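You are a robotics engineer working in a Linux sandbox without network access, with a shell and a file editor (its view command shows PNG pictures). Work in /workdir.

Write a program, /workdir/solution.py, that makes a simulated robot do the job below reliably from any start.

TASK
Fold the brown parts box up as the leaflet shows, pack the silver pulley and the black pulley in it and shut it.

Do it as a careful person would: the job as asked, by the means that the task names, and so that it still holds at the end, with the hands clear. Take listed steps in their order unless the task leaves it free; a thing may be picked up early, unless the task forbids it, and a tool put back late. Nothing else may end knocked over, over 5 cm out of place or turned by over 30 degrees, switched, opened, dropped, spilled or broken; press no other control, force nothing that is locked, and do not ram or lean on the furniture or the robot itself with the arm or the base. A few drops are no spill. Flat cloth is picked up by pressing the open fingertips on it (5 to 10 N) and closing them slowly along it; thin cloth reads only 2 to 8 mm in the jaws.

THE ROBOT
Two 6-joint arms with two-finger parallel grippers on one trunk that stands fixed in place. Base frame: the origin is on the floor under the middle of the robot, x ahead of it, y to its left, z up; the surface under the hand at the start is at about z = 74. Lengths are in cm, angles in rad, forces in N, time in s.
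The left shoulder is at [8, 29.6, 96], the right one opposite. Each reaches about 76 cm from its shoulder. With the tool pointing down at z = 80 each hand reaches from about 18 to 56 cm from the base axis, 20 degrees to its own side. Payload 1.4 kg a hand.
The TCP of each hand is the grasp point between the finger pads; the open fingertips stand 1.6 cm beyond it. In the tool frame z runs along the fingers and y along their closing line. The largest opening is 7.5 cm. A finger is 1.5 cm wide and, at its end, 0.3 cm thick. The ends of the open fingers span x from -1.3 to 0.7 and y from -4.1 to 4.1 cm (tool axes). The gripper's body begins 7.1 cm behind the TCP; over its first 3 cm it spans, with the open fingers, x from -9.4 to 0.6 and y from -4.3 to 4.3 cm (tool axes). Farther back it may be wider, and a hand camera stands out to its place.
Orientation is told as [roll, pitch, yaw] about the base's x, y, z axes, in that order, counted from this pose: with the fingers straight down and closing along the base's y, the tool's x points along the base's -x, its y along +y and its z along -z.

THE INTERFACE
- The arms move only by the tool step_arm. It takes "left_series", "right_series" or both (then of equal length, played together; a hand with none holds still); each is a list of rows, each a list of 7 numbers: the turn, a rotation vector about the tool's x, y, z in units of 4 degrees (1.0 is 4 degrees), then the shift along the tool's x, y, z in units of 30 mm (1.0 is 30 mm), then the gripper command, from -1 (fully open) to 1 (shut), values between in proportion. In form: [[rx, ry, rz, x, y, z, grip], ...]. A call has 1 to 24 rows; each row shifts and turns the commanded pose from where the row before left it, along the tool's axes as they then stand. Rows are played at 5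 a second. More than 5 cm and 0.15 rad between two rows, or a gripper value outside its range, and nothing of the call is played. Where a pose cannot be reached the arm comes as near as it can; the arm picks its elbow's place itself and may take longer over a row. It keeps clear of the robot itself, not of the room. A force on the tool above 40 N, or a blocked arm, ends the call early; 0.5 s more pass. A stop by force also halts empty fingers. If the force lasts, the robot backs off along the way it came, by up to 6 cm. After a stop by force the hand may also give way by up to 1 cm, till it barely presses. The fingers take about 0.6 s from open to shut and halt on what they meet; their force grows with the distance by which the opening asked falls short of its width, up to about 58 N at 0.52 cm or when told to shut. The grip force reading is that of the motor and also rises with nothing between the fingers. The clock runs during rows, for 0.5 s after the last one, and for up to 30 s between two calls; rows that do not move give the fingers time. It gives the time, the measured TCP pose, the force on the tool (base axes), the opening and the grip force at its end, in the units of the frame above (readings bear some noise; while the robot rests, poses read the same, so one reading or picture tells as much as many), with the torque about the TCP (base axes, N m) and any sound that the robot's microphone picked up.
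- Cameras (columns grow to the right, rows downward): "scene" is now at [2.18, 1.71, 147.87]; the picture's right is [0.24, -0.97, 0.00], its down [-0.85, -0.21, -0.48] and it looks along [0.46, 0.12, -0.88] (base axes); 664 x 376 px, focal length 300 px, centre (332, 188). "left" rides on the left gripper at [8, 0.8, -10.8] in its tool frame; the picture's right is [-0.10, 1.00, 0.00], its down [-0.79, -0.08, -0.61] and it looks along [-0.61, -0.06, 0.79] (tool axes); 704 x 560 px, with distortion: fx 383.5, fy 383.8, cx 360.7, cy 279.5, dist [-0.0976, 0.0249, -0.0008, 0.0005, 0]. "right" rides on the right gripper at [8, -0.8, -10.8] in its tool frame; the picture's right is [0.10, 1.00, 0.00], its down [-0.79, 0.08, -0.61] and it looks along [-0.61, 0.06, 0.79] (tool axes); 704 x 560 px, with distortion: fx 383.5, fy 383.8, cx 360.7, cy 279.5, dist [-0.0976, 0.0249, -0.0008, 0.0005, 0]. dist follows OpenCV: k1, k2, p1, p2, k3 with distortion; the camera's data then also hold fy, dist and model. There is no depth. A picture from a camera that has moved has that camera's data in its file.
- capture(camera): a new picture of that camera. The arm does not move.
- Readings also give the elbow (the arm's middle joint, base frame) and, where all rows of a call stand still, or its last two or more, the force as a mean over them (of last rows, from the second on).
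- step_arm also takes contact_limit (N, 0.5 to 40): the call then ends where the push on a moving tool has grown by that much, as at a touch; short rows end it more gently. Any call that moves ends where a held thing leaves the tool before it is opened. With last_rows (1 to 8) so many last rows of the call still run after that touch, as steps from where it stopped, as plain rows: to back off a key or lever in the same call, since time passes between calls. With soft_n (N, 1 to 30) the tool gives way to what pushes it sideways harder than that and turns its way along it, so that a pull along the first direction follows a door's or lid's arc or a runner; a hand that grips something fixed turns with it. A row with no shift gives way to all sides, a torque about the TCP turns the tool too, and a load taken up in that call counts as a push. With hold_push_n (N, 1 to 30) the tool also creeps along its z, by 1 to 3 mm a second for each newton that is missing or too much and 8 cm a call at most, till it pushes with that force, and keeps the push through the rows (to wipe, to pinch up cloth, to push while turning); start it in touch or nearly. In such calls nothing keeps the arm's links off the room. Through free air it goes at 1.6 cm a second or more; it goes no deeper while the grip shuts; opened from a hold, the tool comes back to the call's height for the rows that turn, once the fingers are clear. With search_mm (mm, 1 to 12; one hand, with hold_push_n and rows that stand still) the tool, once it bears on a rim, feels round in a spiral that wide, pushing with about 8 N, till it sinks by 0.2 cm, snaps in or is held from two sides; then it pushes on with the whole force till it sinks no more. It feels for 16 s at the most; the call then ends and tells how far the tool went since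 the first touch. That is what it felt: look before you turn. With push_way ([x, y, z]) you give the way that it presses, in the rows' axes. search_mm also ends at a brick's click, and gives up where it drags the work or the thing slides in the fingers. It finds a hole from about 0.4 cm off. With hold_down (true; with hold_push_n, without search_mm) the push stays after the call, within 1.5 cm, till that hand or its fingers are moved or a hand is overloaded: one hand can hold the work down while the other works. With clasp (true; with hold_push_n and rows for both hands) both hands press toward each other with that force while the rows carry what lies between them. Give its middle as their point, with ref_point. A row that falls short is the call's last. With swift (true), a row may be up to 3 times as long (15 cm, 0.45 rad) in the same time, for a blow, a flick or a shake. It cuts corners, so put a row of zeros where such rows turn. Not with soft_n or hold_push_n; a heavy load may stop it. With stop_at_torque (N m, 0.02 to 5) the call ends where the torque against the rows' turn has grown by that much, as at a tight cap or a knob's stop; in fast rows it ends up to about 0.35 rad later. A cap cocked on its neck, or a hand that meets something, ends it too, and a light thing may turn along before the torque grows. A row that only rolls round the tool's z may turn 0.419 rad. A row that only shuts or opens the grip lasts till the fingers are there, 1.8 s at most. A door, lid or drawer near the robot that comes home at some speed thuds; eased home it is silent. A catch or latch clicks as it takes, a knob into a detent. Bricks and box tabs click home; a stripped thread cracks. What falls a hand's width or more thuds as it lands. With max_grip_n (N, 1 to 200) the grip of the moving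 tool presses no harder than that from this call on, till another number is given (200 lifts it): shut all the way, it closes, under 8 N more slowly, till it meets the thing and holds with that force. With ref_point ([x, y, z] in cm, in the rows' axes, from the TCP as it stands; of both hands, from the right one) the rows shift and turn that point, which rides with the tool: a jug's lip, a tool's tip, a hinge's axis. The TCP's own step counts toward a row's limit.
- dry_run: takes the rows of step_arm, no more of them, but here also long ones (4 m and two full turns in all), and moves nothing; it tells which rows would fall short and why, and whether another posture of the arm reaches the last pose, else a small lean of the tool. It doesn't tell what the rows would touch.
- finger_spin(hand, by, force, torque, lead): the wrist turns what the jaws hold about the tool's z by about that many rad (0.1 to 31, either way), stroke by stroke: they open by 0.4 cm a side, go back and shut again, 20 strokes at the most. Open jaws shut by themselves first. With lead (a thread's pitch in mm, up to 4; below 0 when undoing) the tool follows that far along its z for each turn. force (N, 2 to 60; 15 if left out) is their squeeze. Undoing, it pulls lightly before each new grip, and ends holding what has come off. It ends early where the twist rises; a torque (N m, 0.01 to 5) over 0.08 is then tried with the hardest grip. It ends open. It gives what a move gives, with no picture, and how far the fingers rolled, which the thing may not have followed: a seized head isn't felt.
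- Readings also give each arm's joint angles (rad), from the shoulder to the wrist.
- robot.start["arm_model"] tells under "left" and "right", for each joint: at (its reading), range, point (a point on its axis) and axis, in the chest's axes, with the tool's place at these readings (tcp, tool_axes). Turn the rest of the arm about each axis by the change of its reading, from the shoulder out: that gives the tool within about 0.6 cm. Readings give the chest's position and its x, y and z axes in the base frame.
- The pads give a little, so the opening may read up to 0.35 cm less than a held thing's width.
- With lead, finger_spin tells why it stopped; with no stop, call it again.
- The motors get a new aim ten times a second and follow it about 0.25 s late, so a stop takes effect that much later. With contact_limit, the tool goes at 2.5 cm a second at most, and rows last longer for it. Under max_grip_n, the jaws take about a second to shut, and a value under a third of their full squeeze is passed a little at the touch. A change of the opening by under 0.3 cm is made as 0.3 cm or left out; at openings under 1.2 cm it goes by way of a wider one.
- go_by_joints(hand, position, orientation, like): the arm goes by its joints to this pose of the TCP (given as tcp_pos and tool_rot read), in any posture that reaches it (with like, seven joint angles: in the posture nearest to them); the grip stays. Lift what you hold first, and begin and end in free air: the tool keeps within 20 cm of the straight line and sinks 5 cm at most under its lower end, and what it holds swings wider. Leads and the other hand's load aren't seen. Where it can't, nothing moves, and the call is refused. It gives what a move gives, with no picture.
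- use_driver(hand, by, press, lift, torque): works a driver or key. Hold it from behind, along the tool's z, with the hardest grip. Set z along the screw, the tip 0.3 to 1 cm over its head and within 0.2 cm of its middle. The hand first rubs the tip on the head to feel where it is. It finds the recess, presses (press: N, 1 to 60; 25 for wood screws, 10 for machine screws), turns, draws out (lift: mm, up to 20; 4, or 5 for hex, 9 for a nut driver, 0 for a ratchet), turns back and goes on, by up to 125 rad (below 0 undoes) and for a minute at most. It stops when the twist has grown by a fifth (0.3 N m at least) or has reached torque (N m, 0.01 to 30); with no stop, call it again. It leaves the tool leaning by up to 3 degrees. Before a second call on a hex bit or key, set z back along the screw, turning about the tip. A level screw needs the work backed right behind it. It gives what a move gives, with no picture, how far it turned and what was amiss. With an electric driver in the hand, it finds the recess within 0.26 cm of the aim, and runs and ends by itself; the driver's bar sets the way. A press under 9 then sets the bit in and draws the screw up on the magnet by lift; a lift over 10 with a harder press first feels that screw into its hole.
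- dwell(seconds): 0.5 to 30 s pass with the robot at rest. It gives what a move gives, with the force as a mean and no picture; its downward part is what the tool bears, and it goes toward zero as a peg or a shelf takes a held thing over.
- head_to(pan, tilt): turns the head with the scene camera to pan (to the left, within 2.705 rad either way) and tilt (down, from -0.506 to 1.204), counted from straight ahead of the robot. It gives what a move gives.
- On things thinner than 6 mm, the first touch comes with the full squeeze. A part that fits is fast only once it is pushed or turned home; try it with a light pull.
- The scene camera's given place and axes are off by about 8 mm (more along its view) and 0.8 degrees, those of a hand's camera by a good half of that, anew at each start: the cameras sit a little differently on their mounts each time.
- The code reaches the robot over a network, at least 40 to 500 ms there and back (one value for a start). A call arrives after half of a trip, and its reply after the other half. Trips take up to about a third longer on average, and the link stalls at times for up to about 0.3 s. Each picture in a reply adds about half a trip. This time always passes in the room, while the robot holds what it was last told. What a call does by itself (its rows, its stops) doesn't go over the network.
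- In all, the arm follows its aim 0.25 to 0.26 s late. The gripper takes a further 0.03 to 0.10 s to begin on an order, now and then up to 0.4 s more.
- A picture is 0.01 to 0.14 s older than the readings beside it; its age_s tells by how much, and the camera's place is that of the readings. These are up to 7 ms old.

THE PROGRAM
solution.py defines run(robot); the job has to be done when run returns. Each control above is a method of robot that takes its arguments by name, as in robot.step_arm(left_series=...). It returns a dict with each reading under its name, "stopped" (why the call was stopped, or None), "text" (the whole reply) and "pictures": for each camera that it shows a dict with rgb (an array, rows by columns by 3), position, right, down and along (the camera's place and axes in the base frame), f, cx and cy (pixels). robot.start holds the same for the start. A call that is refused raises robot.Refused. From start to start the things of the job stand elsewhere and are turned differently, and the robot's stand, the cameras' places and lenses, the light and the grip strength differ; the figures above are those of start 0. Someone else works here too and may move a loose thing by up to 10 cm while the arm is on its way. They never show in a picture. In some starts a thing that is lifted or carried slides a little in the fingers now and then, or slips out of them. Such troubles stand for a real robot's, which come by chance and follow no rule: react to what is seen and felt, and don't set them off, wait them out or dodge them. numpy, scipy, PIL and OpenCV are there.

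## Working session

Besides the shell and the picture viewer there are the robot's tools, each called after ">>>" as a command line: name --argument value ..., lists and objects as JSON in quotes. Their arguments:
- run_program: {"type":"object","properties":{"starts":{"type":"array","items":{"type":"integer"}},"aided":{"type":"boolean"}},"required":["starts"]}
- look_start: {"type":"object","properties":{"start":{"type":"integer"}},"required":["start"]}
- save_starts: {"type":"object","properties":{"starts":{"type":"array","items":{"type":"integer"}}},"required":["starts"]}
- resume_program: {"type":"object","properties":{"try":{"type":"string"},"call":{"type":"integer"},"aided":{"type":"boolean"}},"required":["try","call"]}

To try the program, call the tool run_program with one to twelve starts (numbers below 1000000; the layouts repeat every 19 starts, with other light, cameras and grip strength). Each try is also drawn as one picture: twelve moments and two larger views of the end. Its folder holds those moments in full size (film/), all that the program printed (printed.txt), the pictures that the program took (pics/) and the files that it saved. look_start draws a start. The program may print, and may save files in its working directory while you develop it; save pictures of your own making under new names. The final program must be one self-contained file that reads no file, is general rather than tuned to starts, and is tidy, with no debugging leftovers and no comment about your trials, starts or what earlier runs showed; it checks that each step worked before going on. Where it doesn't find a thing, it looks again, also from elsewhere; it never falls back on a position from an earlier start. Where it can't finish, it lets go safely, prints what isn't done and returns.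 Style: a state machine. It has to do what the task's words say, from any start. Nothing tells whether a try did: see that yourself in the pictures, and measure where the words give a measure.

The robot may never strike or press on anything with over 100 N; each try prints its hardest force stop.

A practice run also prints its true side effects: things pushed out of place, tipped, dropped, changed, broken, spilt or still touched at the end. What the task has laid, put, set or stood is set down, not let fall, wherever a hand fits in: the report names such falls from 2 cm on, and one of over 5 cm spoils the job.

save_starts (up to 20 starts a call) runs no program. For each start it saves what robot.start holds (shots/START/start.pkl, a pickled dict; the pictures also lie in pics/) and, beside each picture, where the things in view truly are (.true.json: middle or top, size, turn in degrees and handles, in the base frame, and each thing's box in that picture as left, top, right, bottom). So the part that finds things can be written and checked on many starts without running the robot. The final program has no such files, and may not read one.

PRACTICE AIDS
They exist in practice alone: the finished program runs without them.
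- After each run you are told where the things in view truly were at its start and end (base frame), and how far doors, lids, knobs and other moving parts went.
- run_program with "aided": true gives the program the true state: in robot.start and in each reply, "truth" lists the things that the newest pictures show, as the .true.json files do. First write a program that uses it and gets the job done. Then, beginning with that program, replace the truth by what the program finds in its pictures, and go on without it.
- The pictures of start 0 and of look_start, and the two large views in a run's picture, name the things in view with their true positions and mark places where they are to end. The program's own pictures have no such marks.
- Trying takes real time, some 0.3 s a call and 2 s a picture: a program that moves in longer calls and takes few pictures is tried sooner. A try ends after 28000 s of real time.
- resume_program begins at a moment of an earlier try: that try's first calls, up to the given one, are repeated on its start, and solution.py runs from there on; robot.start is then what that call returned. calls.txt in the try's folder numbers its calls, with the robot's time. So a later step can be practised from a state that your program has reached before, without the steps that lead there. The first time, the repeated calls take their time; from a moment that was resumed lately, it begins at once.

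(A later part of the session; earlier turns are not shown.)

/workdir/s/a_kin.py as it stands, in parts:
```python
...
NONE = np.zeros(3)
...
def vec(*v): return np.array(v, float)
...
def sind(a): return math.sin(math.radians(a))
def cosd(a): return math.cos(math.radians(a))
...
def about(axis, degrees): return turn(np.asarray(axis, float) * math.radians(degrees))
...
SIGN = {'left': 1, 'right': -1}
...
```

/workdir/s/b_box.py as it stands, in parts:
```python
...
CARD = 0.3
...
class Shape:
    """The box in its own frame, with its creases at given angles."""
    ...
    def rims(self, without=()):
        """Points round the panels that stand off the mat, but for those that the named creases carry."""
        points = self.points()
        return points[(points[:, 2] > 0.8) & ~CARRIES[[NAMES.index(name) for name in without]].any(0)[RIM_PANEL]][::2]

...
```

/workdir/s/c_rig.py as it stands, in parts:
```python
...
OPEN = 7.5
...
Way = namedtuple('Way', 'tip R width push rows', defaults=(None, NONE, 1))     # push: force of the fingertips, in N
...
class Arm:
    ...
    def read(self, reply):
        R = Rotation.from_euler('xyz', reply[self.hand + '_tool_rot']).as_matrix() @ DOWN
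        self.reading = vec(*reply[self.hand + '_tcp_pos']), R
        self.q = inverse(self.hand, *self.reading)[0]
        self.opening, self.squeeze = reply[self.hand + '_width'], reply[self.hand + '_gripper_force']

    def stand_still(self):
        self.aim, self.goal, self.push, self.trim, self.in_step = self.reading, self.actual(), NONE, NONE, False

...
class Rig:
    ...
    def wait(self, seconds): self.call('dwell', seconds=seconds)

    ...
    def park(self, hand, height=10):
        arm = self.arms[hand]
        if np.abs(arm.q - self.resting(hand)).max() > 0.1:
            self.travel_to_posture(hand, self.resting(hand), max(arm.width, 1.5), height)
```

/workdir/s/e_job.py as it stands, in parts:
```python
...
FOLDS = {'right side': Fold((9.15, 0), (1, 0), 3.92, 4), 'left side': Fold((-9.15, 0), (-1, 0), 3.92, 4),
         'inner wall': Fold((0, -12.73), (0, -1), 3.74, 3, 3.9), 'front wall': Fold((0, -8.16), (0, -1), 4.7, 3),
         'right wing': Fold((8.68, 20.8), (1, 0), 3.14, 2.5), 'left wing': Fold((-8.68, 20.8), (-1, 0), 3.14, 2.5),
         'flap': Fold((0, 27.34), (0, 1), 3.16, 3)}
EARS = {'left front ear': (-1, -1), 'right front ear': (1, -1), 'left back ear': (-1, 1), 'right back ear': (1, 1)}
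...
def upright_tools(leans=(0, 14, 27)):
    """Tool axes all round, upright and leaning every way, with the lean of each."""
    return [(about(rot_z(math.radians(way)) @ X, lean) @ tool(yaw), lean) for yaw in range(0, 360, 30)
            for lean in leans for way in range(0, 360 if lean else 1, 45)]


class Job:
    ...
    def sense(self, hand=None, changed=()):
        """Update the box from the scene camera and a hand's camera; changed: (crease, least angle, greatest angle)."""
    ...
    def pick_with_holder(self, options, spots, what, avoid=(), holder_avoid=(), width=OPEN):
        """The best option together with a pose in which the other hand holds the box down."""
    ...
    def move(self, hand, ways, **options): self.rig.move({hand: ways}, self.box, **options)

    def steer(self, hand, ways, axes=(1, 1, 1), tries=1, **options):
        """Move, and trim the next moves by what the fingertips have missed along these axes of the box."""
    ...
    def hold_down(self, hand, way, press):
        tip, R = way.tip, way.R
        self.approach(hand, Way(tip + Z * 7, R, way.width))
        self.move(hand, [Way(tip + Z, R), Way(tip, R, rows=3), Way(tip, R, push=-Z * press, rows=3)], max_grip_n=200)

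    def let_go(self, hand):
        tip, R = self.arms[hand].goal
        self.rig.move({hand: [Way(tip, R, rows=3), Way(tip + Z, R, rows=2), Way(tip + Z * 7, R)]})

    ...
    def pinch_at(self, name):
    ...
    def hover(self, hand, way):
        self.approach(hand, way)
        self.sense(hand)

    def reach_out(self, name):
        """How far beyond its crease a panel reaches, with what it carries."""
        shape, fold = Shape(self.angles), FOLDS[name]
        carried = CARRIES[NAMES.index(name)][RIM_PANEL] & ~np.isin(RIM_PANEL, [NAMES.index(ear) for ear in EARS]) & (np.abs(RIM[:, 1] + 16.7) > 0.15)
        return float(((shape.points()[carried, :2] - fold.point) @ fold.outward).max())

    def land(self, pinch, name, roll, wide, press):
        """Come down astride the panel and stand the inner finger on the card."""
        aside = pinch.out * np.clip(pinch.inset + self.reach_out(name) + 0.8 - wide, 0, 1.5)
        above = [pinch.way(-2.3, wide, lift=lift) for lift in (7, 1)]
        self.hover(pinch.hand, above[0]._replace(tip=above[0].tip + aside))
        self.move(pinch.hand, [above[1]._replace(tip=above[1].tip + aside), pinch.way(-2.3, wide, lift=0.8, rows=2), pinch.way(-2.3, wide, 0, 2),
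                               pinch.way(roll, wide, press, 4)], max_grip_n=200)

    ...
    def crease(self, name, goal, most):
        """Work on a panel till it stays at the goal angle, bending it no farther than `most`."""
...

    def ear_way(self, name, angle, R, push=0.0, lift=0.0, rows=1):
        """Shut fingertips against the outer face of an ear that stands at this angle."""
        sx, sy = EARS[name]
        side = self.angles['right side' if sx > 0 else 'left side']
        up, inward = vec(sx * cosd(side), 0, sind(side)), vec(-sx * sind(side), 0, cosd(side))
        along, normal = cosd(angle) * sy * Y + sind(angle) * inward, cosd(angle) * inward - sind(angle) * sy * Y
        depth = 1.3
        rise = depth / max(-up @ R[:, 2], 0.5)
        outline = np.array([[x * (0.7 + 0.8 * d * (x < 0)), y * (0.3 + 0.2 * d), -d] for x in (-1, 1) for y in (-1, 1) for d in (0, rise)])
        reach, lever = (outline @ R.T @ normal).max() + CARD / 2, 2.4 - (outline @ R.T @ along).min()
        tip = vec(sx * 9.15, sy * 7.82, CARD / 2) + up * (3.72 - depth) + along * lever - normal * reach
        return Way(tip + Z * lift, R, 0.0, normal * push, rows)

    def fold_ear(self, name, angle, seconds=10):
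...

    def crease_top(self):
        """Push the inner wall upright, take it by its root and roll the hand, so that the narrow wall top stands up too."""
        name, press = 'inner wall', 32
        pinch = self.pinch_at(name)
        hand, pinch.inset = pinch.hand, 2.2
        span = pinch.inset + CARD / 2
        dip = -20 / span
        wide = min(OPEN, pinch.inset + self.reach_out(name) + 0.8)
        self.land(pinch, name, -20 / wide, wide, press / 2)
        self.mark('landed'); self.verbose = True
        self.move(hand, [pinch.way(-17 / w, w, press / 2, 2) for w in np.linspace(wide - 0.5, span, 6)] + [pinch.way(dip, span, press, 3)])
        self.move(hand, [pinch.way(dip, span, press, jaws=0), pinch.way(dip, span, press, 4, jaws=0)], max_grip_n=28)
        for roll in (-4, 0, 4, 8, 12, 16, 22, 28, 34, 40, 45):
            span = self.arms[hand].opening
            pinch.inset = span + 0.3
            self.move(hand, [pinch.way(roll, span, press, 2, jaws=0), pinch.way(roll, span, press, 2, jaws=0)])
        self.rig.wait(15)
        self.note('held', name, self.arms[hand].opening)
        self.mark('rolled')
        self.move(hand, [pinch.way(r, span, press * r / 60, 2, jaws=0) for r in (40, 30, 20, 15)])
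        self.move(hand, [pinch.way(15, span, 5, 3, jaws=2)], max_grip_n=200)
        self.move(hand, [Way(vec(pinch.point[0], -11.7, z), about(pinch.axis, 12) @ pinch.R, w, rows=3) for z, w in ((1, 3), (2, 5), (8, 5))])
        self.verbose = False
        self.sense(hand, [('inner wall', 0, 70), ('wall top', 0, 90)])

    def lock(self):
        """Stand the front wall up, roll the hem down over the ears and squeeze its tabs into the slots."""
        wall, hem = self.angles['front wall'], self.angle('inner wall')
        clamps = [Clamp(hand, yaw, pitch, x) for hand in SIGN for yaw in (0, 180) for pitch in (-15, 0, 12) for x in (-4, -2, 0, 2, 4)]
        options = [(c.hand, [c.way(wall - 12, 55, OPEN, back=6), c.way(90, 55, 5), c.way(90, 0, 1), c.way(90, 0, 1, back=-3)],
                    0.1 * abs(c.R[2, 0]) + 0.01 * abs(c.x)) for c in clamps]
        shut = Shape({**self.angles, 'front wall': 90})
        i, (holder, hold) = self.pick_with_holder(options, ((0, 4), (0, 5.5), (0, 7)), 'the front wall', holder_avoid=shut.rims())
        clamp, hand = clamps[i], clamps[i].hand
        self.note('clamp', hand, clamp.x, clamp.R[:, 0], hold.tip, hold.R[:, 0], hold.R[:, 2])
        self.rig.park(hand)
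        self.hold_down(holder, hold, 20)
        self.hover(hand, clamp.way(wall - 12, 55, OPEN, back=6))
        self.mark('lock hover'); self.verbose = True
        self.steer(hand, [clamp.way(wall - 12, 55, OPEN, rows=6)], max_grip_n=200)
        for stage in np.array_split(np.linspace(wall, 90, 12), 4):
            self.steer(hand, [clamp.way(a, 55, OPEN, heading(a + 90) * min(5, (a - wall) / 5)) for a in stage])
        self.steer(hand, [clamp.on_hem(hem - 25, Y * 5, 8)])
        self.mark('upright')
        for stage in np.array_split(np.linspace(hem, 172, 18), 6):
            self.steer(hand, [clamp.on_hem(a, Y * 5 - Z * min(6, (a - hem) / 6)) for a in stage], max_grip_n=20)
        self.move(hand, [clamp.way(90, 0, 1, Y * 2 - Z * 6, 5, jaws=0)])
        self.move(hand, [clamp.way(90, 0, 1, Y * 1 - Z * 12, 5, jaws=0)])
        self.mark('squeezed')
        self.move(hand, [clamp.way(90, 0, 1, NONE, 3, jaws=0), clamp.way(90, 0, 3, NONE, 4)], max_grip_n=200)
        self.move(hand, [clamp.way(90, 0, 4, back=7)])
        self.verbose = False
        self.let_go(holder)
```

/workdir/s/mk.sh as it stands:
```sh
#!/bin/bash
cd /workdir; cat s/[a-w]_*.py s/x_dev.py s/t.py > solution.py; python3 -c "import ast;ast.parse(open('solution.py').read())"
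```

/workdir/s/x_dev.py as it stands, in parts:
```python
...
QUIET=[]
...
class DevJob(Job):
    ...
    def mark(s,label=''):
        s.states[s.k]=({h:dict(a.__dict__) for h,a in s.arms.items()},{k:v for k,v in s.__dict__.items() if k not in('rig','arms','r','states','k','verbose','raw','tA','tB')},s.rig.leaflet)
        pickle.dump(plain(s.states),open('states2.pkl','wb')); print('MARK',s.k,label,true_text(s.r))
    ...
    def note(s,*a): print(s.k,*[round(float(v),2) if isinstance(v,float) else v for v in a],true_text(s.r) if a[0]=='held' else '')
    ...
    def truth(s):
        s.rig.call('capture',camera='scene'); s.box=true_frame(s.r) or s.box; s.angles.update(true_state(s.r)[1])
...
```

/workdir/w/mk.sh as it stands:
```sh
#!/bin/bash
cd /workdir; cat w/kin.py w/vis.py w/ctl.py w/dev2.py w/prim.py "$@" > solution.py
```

>>> resume_program --try "071_start6" --call 206 --aided true

```text
start 6: the program ran to its end; ended at 641 s after 23 calls; force stops 0; side effects: none; picture: runs/085_start6/film.png
truly, at the start (base frame, cm): brown parts box middle [34.8, 3.3, 74.1], turned -19.0 degrees; silver pulley middle [51.8, -10.0, 75.3], turned 134.0 degrees; brown parts box inside top [34.9, 3.5, 74.3], turned -19.0 degrees; black pulley middle [29.3, -18.9, 75.3], turned 109.0 degrees; brown parts box left back ear middle [27.6, 16.4, 74.1], turned to 0.0 degrees (shut 90.0, open 0.0); brown parts box back wall middle [38.1, 12.9, 74.1], turned to -0.0 degrees (shut 90.0, open 0.0); brown parts box left side middle [24.3, 6.9, 74.1], turned to 0.0 degrees (shut 90.0, open 0.0); brown parts box left lid wing middle [31.7, 25.5, 74.1], turned to 0.0 degrees (shut 90.0, open 0.0); brown parts box lid middle [41.2, 22.0, 74.1], turned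 to 0.0 degrees (shut 90.0, open 0.0); brown parts box inner wall middle [30.1, -10.5, 74.1], turned to 0.0 degrees (shut 90.0, open 0.0); brown parts box right back ear middle [48.6, 9.3, 74.1], turned to 0.0 degrees (shut 90.0, open 0.0); brown parts box left front ear middle [21.0, -2.8, 74.1], turned to 0.0 degrees (shut 90.0, open 0.0); brown parts box wall top middle [30.8, -8.4, 74.1], turned to 0.0 degrees (shut 90.0, open 0.0); brown parts box front wall middle [31.6, -6.3, 74.1], turned to -0.0 degrees (shut 90.0, open 0.0); brown parts box right side middle [45.3, -0.3, 74.1], turned to 0.0 degrees (shut 90.0, open 0.0); brown parts box right lid wing middle [50.9, 19.0, 74.1], turned to 0.0 degrees (shut 90.0, open 0.0)
truly, at the end (base frame, cm): brown parts box middle [40.4, 9.2, 74.2], turned -4.0 degrees; silver pulley middle [51.8, -10.0, 75.3], turned 134.0 degrees; brown parts box inside top [40.4, 9.4, 74.3], turned -4.0 degrees; black pulley middle [29.3, -18.9, 75.3], turned 109.0 degrees; brown parts box wall top middle [39.6, -3.2, 74.2], turned to 0.0 degrees (shut 90.0, open 0.0); brown parts box front wall middle [39.7, -0.9, 74.1], turned to -0.0 degrees (shut 90.0, open 0.0); brown parts box inner wall middle [39.4, -5.4, 74.2], turned to -0.0 degrees (shut 90.0, open 0.0); brown parts box right side middle [49.3, 8.6, 76.1], turned to 97.3 degrees (shut 90.0, open 0.0); brown parts box right back ear middle [51.4, 17.9, 76.3], turned to -45.1 degrees (shut 90.0, open 0.0); brown parts box left front ear middle [30.3, -0.4, 76.1], turned to -0.0 degrees (shut 90.0, open 0.0); brown parts box right front ear middle [50.4, -1.0, 76.3], turned to -45.0 degrees (shut 90.0, open 0.0); brown parts box left side middle [31.0, 9.8, 76.1], turned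 to 81.5 degrees (shut 90.0, open 0.0); brown parts box back wall middle [41.0, 19.3, 74.2], turned to -0.0 degrees (shut 90.0, open 0.0); leaflet middle [71.7, 10.3, 87.3], turned -97.0 degrees; brown parts box right lid wing middle [51.8, 28.5, 74.2], turned to 0.1 degrees (shut 90.0, open 0.0); brown parts box lid middle [41.6, 28.9, 74.1], turned to 0.0 degrees (shut 90.0, open 0.0)
truly, parts that move: brown parts box left back ear turns from 90 (shut) to 0 (open) degrees: 0 at the start, -8.3 to 0.1 on the way, -0 at the end; brown parts box back wall turns from 90 (shut) to 0 (open) degrees: -0 at the start, -0 to 0.1 on the way, -0 at the end; brown parts box left side turns from 90 (shut) to 0 (open) degrees: 0 at the start, 0 to 138.2 on the way, 81.5 at the end; brown parts box left lid wing turns from 90 (shut) to 0 (open) degrees: 0 at the start, 0 to 0.1 on the way, 0.1 at the end; brown parts box lid turns from 90 (shut) to 0 (open) degrees: 0 at the start, -0.1 to 0 on the way, 0 at the end; brown parts box inner wall turns from 90 (shut) to 0 (open) degrees: 0 at the start, 0 to 0 on the way, -0 at the end; brown parts box right back ear turns from 90 (shut) to 0 (open) degrees: 0 at the start, -78.8 to 0 on the way, -45.1 at the end; brown parts box left front ear turns from 90 (shut) to 0 (open) degrees: 0 at the start, -8.3 to 0 on the way, -0 at the end
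207 pair right side 0.21 0.21 0.27 
207 press left 4 [0.5  0.87 0.  ] [  0.   -11.     0.63] [-0.44 -0.76 -0.47] [ 0.23  0.41 -0.88] 
  216 l to [11.81  4.    2.35] err [ 0.18 -0.1   0.41] [-0.2 -0.2  0. ] w0.0 g45.1 LS=82 RS=75 B(40.4,9.2,74.2,-4.0,0)
  217 l to [10.17  4.    3.12] err [ 0.16 -0.04 -0.4 ] [-0.5 -0.5 -0.2] w0.0 g44.1 LS=82 RS=90 B(40.4,9.2,74.2,-4.0,0)
  218 l to [9.39 4.   3.13] err [-0.33  0.01 -0.38] [-0.2  0.2 -0.2] w0.0 g44.3 LS=82 RS=106 B(40.4,9.2,74.2,-4.0,0)
  219 l to [8.63 4.   2.93] err [-0.34  0.07 -0.2 ] [-0.4  0.8  0.1] w0.0 g44.8 LS=82 RS=114 B(40.4,9.2,74.2,-4.0,0)
  220 l to [7.95 4.   2.54] err [0.13 0.08 0.09] [-0.4  0.7  0.2] w0.0 g44.2 LS=82 RS=118 B(40.4,9.2,74.1,-4.0,0)
  221 l to [7.74 4.   2.38] err [-0.31  0.06 -0.32] [-0.1  1.5  0.1] w0.0 g44.3 LS=82 RS=135 B(40.4,9.2,74.1,-4.0,0)
  222 l to [7.56 4.   2.19] err [-0.39  0.06 -0.33] [-0.1  2.   0.1] w0.0 g44.7 LS=82 RS=138 RFE=-4 RBE=-4 B(40.4,9.2,74.1,-4.0,0)
  223 l to [7.39 4.   1.99] err [-0.58  0.14 -0.46] [0.2 2.8 0.2] w0.0 g44.4 LS=82 RS=141 RFE=-9 RBE=-9 B(40.4,9.2,74.1,-4.0,0)
  224 l to [7.24 4.   1.78] err [-0.64  0.17 -0.47] [0.6 3.9 0.2] w0.0 g44.9 LS=82 RS=145 RFE=-18 RBE=-18 B(40.4,9.2,74.1,-4.0,0)
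  225 l to [7.1  4.   1.55] err [-0.84  0.22 -0.89] [1.  4.8 0.4] w0.0 g44.2 LS=82 RS=148 RFE=-26 RBE=-26 B(40.4,9.2,74.1,-4.0,0)
226 held LS=82 RS=162 RFE=-79 RBE=-79 B(40.4,9.2,74.1,-4.0,0)
  227 l to [11.39  4.    8.67] err [ 1.35 -0.33 -0.3 ] [ 0.6  0.8 -0.1] w0.0 g44.8 LS=82 RS=97 RFE=-45 RBE=-45 B(40.4,9.2,74.2,-4.0,0)
MARK 229 end LS=82 RS=97 RFE=-45 RBE=-45 B(40.4,9.2,74.2,-4.0,0)
```

```bash
cd /workdir; python3 - <<'EOF'
s=open('s/e_job.py').read()
s=s.replace('''    def ear_way(self''','''    def bear_on(self, name, force):
        """Push a side wall over till its ears meet the floor, and bear on it there, so that it comes back upright."""
        fold, now = FOLDS[name], min(self.angles[name], 85)
        out = vec(*fold.outward, 0)

        def inward(angle): return Z * cosd(angle) - out * sind(angle)

        def way(R, y, angle, push=NONE, rows=1, lift=0.0):
            touch = vec(*fold.point, CARD / 2) + Y * y + 3.0 * (out * cosd(angle) + Z * sind(angle)) - inward(angle) * CARD / 2
            return Way(touch + out * (0.7 * abs(out @ R[:, 0]) + 0.3 * abs(out @ R[:, 1])) + Z * lift, R, 0.0, push, rows)
        thumbs = [(hand, R, y, lean) for hand in SIGN for R, lean in upright_tools((0, 12)) for y in (-4, 0, 4)]
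        options = [(hand, [way(R, y, a, lift=dz) for a, dz in ((now - 25, 5), (now - 25, 0), (150, 0), (150, -4))],
                    0.005 * (abs(y) + lean) + 0.1 * max(0, out @ R[:, 0])) for hand, R, y, lean in thumbs]
        i, (holder, hold) = self.pick_with_holder(options, ((0, 4), (0, -4), (0, 14), (0, -11)), 'the ' + name, holder_avoid=Shape(self.angles).rims())
        hand, R, y, _ = thumbs[i]
        self.note('bear', hand, y, R[:, 0], R[:, 2], hold.tip)
        self.rig.park(hand)
        self.hold_down(holder, hold, 20)
        self.hover(hand, way(R, y, now - 25, lift=5))
        self.steer(hand, [way(R, y, now - 25, rows=5)], max_grip_n=200)
        for stage in np.array_split(np.linspace(now, 130, 12), 4):
            self.steer(hand, [way(R, y, a, inward(a) * 4 * (a - now) / (130 - now)) for a in stage])
        self.move(hand, [way(R, y, a, -Z * f - out * min(f * 0.3, 4), 4) for a, f in ((135, 8), (142, force * 0.7), (150, force))])
        self.note('held')
        self.rig.wait(15)
        self.note('held')
        self.move(hand, [way(R, y, 145, -Z * 4 - out * 3, 5)] + [way(R, y, a) for a in np.linspace(135, 65, 8)] + [way(R, y, 65, lift=6)])
        self.let_go(holder)
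        self.sense(hand, [(name, 60, 115)] + [(ear, -60, 10) for ear in EARS if ear.startswith(name[:4])])

    def ear_way(self''')
a=s.index("    def crease_top"); b=s.index("    def lock")
s=s[:a]+'''    def crease_top(self):
        """Push the inner wall upright, take it by its root and roll the hand, so that the narrow wall top stands up too."""
        name, press = 'inner wall', 32
        pinch = self.pinch_at(name)
        hand, arm, pinch.inset = pinch.hand, self.arms[pinch.hand], 2.2
        span, wide = pinch.inset + CARD / 2, min(OPEN, pinch.inset + self.reach_out(name) + 0.8)
        self.land(pinch, name, -20 / wide, wide, press / 2)
        self.move(hand, [pinch.way(-17 / w, w, press / 2, 2) for w in np.linspace(wide - 0.5, span, 6)] + [pinch.way(-20 / span, span, press, 3)])
        self.move(hand, [pinch.way(-20 / span, span, press, jaws=0), pinch.way(-20 / span, span, press, 4, jaws=0)], max_grip_n=28)
        for roll in (-4, 0, 4, 8, 12, 16, 24, 32, 40):
            span, pinch.inset = arm.opening, arm.opening + 0.3
            self.move(hand, [pinch.way(roll, span, press, 2, jaws=0)] * 2)
        self.rig.wait(10)
        self.note('held', name, arm.opening)
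        self.move(hand, [pinch.way(roll, span, press * roll / 60, 2, jaws=0) for roll in (30, 20, 12)])
        tip = pinch.way(12, span).tip
        self.move(hand, [Way(tip + Z * dz, about(pinch.axis, 12) @ pinch.R, width, rows=3) for dz, width in ((0.2, 1.5), (1, 3), (2, 5), (8, 5))], max_grip_n=200)
        self.sense(hand, [('inner wall', 0, 70), ('wall top', 0, 90)])

'''+s[b:]
open('s/e_job.py','w').write(s)
EOF
cat > s/t.py <<'EOF'
def run(robot):
    j=DevJob(robot,'071',206); QUIET[:]='FL',
    for a in j.arms.values(): a.stand_still()
    j.truth()
    for name in ('right side','left side'):
        for force in (20,24,28):
            if j.angles[name]<85: j.bear_on(name,force); j.mark(name)
    for name in EARS: j.fold_ear(name,140); j.mark(name)
    j.crease('inner wall',33,100)
    j.crease_top(); j.mark('top')
    j.crease('front wall',30,80)
EOF
sh s/mk.sh
```

```text
(no output)
```

>>> resume_program --try "071_start6" --call 206 --aided true

```text
start 6: the program crashed; ended at 720 s after 49 calls; force stops 1, the hardest at 40 N; side effects: pk box back is still touched; pk box left side is still touched; picture: runs/086_start6/film.png
truly, at the start (base frame, cm): brown parts box middle [34.8, 3.3, 74.1], turned -19.0 degrees; silver pulley middle [51.8, -10.0, 75.3], turned 134.0 degrees; brown parts box inside top [34.9, 3.5, 74.3], turned -19.0 degrees; black pulley middle [29.3, -18.9, 75.3], turned 109.0 degrees; brown parts box left back ear middle [27.6, 16.4, 74.1], turned to 0.0 degrees (shut 90.0, open 0.0); brown parts box back wall middle [38.1, 12.9, 74.1], turned to -0.0 degrees (shut 90.0, open 0.0); brown parts box left side middle [24.3, 6.9, 74.1], turned to 0.0 degrees (shut 90.0, open 0.0); brown parts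 box left lid wing middle [31.7, 25.5, 74.1], turned to 0.0 degrees (shut 90.0, open 0.0); brown parts box lid middle [41.2, 22.0, 74.1], turned to 0.0 degrees (shut 90.0, open 0.0); brown parts box inner wall middle [30.1, -10.5, 74.1], turned to 0.0 degrees (shut 90.0, open 0.0); brown parts box right back ear middle [48.6, 9.3, 74.1], turned to 0.0 degrees (shut 90.0, open 0.0); brown parts box left front ear middle [21.0, -2.8, 74.1], turned to 0.0 degrees (shut 90.0, open 0.0); brown parts box wall top middle [30.8, -8.4, 74.1], turned to 0.0 degrees (shut 90.0, open 0.0); brown parts box front wall middle [31.6, -6.3, 74.1], turned to -0.0 degrees (shut 90.0, open 0.0); brown parts box right side middle [45.3, -0.3, 74.1], turned to 0.0 degrees (shut 90.0, open 0.0); brown parts box right lid wing middle [50.9, 19.0, 74.1], turned to 0.0 degrees (shut 90.0, open 0.0)
truly, at the end (base frame, cm): brown parts box middle [41.1, 9.2, 74.2], turned -2.0 degrees; brown parts box inside top [41.1, 9.4, 74.3], turned -2.0 degrees; brown parts box back wall middle [41.5, 19.4, 74.2], turned to -0.0 degrees (shut 90.0, open 0.0); brown parts box left side middle [32.0, 9.6, 76.1], turned to 94.0 degrees (shut 90.0, open 0.0); brown parts box left front ear middle [31.6, -0.6, 76.1], turned to -0.2 degrees (shut 90.0, open 0.0); brown parts box lid middle [41.8, 29.0, 74.1], turned to 0.0 degrees (shut 90.0, open 0.0); brown parts box left back ear middle [32.4, 19.7, 76.1], turned to -0.4 degrees (shut 90.0, open 0.0); brown parts box right back ear middle [51.8, 18.5, 76.1], turned to -35.4 degrees (shut 90.0, open 0.0); brown parts box right lid wing middle [52.0, 28.8, 74.2], turned to 0.1 degrees (shut 90.0, open 0.0); brown parts box front wall middle [40.6, -0.9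, 74.2], turned to 0.0 degrees (shut 90.0, open 0.0); brown parts box left lid wing middle [31.7, 29.6, 74.2], turned to 0.1 degrees (shut 90.0, open 0.0); brown parts box wall top middle [40.6, -3.2, 74.2], turned to 0.0 degrees (shut 90.0, open 0.0); brown parts box lid flap middle [42.1, 36.3, 75.7], turned to 100.2 degrees (shut 90.0, open 0.0); brown parts box inner wall middle [40.5, -5.4, 74.2], turned to 0.0 degrees (shut 90.0, open 0.0); brown parts box right side middle [50.1, 8.9, 76.1], turned to 92.5 degrees (shut 90.0, open 0.0); brown parts box right front ear middle [51.1, -1.0, 76.2], turned to -35.4 degrees (shut 90.0, open 0.0)
truly, parts that move: brown parts box left back ear turns from 90 (shut) to 0 (open) degrees: 0 at the start, -0.4 to 0 on the way, -0.4 at the end; brown parts box back wall turns from 90 (shut) to 0 (open) degrees: -0 at the start, -0.4 to 0.1 on the way, -0 at the end; brown parts box left side turns from 90 (shut) to 0 (open) degrees: 0 at the start, 0 to 126.1 on the way, 94 at the end; brown parts box left lid wing turns from 90 (shut) to 0 (open) degrees: 0 at the start, 0 to 0.1 on the way, 0.1 at the end; brown parts box lid turns from 90 (shut) to 0 (open) degrees: 0 at the start, 0 to 0 on the way, 0 at the end; brown parts box inner wall turns from 90 (shut) to 0 (open) degrees: 0 at the start, 0 to 0 on the way, 0 at the end; brown parts box right back ear turns from 90 (shut) to 0 (open) degrees: 0 at the start, -70.6 to 0 on the way, -35.4 at the end; brown parts box left front ear turns from 90 (shut) to 0 (open) degrees: 0 at the start, -0.2 to 0 on the way, -0.2 at the end
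r left 0 [-0.86 -0.5  -0.05] [ 0.15 -0.15 -0.98] [  0.   -11.     0.63] 
221 held LS=82 RS=136 RFE=-3 RBE=-3 B(40.4,9.2,74.1,-4.0,0)
222 held LS=82 RS=136 RFE=-3 RBE=-3 B(40.4,9.2,74.1,-4.0,0)
  see 226 left [ 0.37  0.38 -0.04] 231/0.38 370/0.65 RS=81 RFE=-1 RBE=-0
MARK 226 right side LS=82 RS=80 B(40.4,9.2,74.2,-4.0,0)
226 pair the right side 0.24 0.24 0.29 
226 bear left 4 [-0. -1.  0.] [ 0.  0. -1.] [  0.   -11.     0.45] 
  see 232 left [0.45 0.18 0.15] 266/0.66 371/0.63 BAD RS 84 true 80
238 held LS=82 RS=142 RBE=-16 B(40.4,9.2,74.1,-4.0,0)
239 held LS=82 RS=158 RBE=-71 B(40.4,9.2,74.1,-4.0,0)
  see 243 left [ 0.18  0.53 -0.1 ] 264/0.52 416/0.62 RS=97 RFE=9 RBE=-35 BAD RS 97 true 93
MARK 243 right side LS=82 RS=93 RBE=-35 B(40.4,9.2,74.2,-4.0,0)
243 pair the left side 0.27 0.27 0.29 
243 bear right -4 [ 0.5  -0.87  0.  ] [ 0.  0. -1.] [ 0.   14.    0.45] 
  see 249 right [-0.24  0.14  0.03] 344/0.46 241/0.63 BAD FL 95 true 100 BAD RS 97 true 93
   NOTE 255 stopped in row 12 (right hand): the force on the tool passed its limit at 40 N (the readings are from after the stop); the commanded pose is now the measured one
Traceback (most recent call last):
  File "solution.py", line 1116, in run
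    if j.angles[name]<85: j.bear_on(name,force); j.mark(name)
                          ~~~~~~~~~^^^^^^^^^^^^
  File "solution.py", line 935, in bear_on
    self.move(hand, [way(R, y, a, -Z * f - out * min(f * 0.3, 4), 4) for a, f in ((135, 8), (142, force * 0.7), (150, force))])
    ~~~~~~~~~^^^^^^^^^^^^^^^^^^^^^^^^^^^^^^^^^^^^^^^^^^^^^^^^^^^^^^^^^^^^^^^^^^^^^^^^^^^^^^^^^^^^^^^^^^^^^^^^^^^^^^^^^^^^^^^^^^
  File "solution.py", line 748, in move
    def move(self, hand, ways, **options): self.rig.move({hand: ways}, self.box, **options)
                                           ~~~~~~~~~~~~~^^^^^^^^^^^^^^^^^^^^^^^^^^^^^^^^^^^
  File "solution.py", line 324, in move
    self.play(tracks, **options)
    ~~~~~~~~~^^^^^^^^^^^^^^^^^^^
  File "solution.py", line 348, in play
    raise Setback(f'the move was cut short ({reply["stopped"] or "out of reach"})')
<run_path>.Setback: the move was cut short (stopped in row 12 (right hand): the force on the tool passed its limit at 40 N (the readings are from after the stop); the commanded pose is now the measured one)
```

```bash
cd /workdir; ls; ls s; wc s/*.py; cat s/t.py; cat s/mk.sh; tail -30 runs/086_start6/printed.txt
```

```text
pics
runs
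s
shots
solution.py
start0
w
a_kin.py
b_box.py
c_rig.py
d_eye.py
e_job.py
mk.sh
t.py
x_dev.py
  132   947  6531 s/a_kin.py
   89   694  5091 s/b_box.py
  195  1187 10145 s/c_rig.py
  176  1529 11731 s/d_eye.py
  431  3361 25718 s/e_job.py
   11    36   427 s/t.py
   86   455  5965 s/x_dev.py
 1120  8209 65608 total
def run(robot):
    j=DevJob(robot,'071',206); QUIET[:]='FL',
    for a in j.arms.values(): a.stand_still()
    j.truth()
    for name in ('right side','left side'):
        for force in (20,24,28):
            if j.angles[name]<85: j.bear_on(name,force); j.mark(name)
    for name in EARS: j.fold_ear(name,140); j.mark(name)
    j.crease('inner wall',33,100)
    j.crease_top(); j.mark('top')
    j.crease('front wall',30,80)
#!/bin/bash
cd /workdir; cat s/[a-w]_*.py s/x_dev.py s/t.py > solution.py; python3 -c "import ast;ast.parse(open('solution.py').read())"
226 bear left 4 [-0. -1.  0.] [ 0.  0. -1.] [  0.   -11.     0.45] 
  see 232 left [0.45 0.18 0.15] 266/0.66 371/0.63 BAD RS 84 true 80
238 held LS=82 RS=142 RBE=-16 B(40.4,9.2,74.1,-4.0,0)
239 held LS=82 RS=158 RBE=-71 B(40.4,9.2,74.1,-4.0,0)
  see 243 left [ 0.18  0.53 -0.1 ] 264/0.52 416/0.62 RS=97 RFE=9 RBE=-35 BAD RS 97 true 93
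MARK 243 right side LS=82 RS=93 RBE=-35 B(40.4,9.2,74.2,-4.0,0)
243 pair the left side 0.27 0.27 0.29 
243 bear right -4 [ 0.5  -0.87  0.  ] [ 0.  0. -1.] [ 0.   14.    0.45] 
  see 249 right [-0.24  0.14  0.03] 344/0.46 241/0.63 BAD FL 95 true 100 BAD RS 97 true 93
   NOTE 255 stopped in row 12 (right hand): the force on the tool passed its limit at 40 N (the readings are from after the stop); the commanded pose is now the measured one
Traceback (most recent call last):
  File "solution.py", line 1116, in run
    if j.angles[name]<85: j.bear_on(name,force); j.mark(name)
                          ~~~~~~~~~^^^^^^^^^^^^
  File "solution.py", line 935, in bear_on
    self.move(hand, [way(R, y, a, -Z * f - out * min(f * 0.3, 4), 4) for a, f in ((135, 8), (142, force * 0.7), (150, force))])
    ~~~~~~~~~^^^^^^^^^^^^^^^^^^^^^^^^^^^^^^^^^^^^^^^^^^^^^^^^^^^^^^^^^^^^^^^^^^^^^^^^^^^^^^^^^^^^^^^^^^^^^^^^^^^^^^^^^^^^^^^^^^
  File "solution.py", line 748, in move
    def move(self, hand, ways, **options): self.rig.move({hand: ways}, self.box, **options)
                                           ~~~~~~~~~~~~~^^^^^^^^^^^^^^^^^^^^^^^^^^^^^^^^^^^
  File "solution.py", line 324, in move
    self.play(tracks, **options)
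    ~~~~~~~~~^^^^^^^^^^^^^^^^^^^
  File "solution.py", line 348, in play
    raise Setback(f'the move was cut short ({reply["stopped"] or "out of reach"})')
<run_path>.Setback: the move was cut short (stopped in row 12 (right hand): the force on the tool passed its limit at 40 N (the readings are from after the stop); the commanded pose is now the measured one)
```

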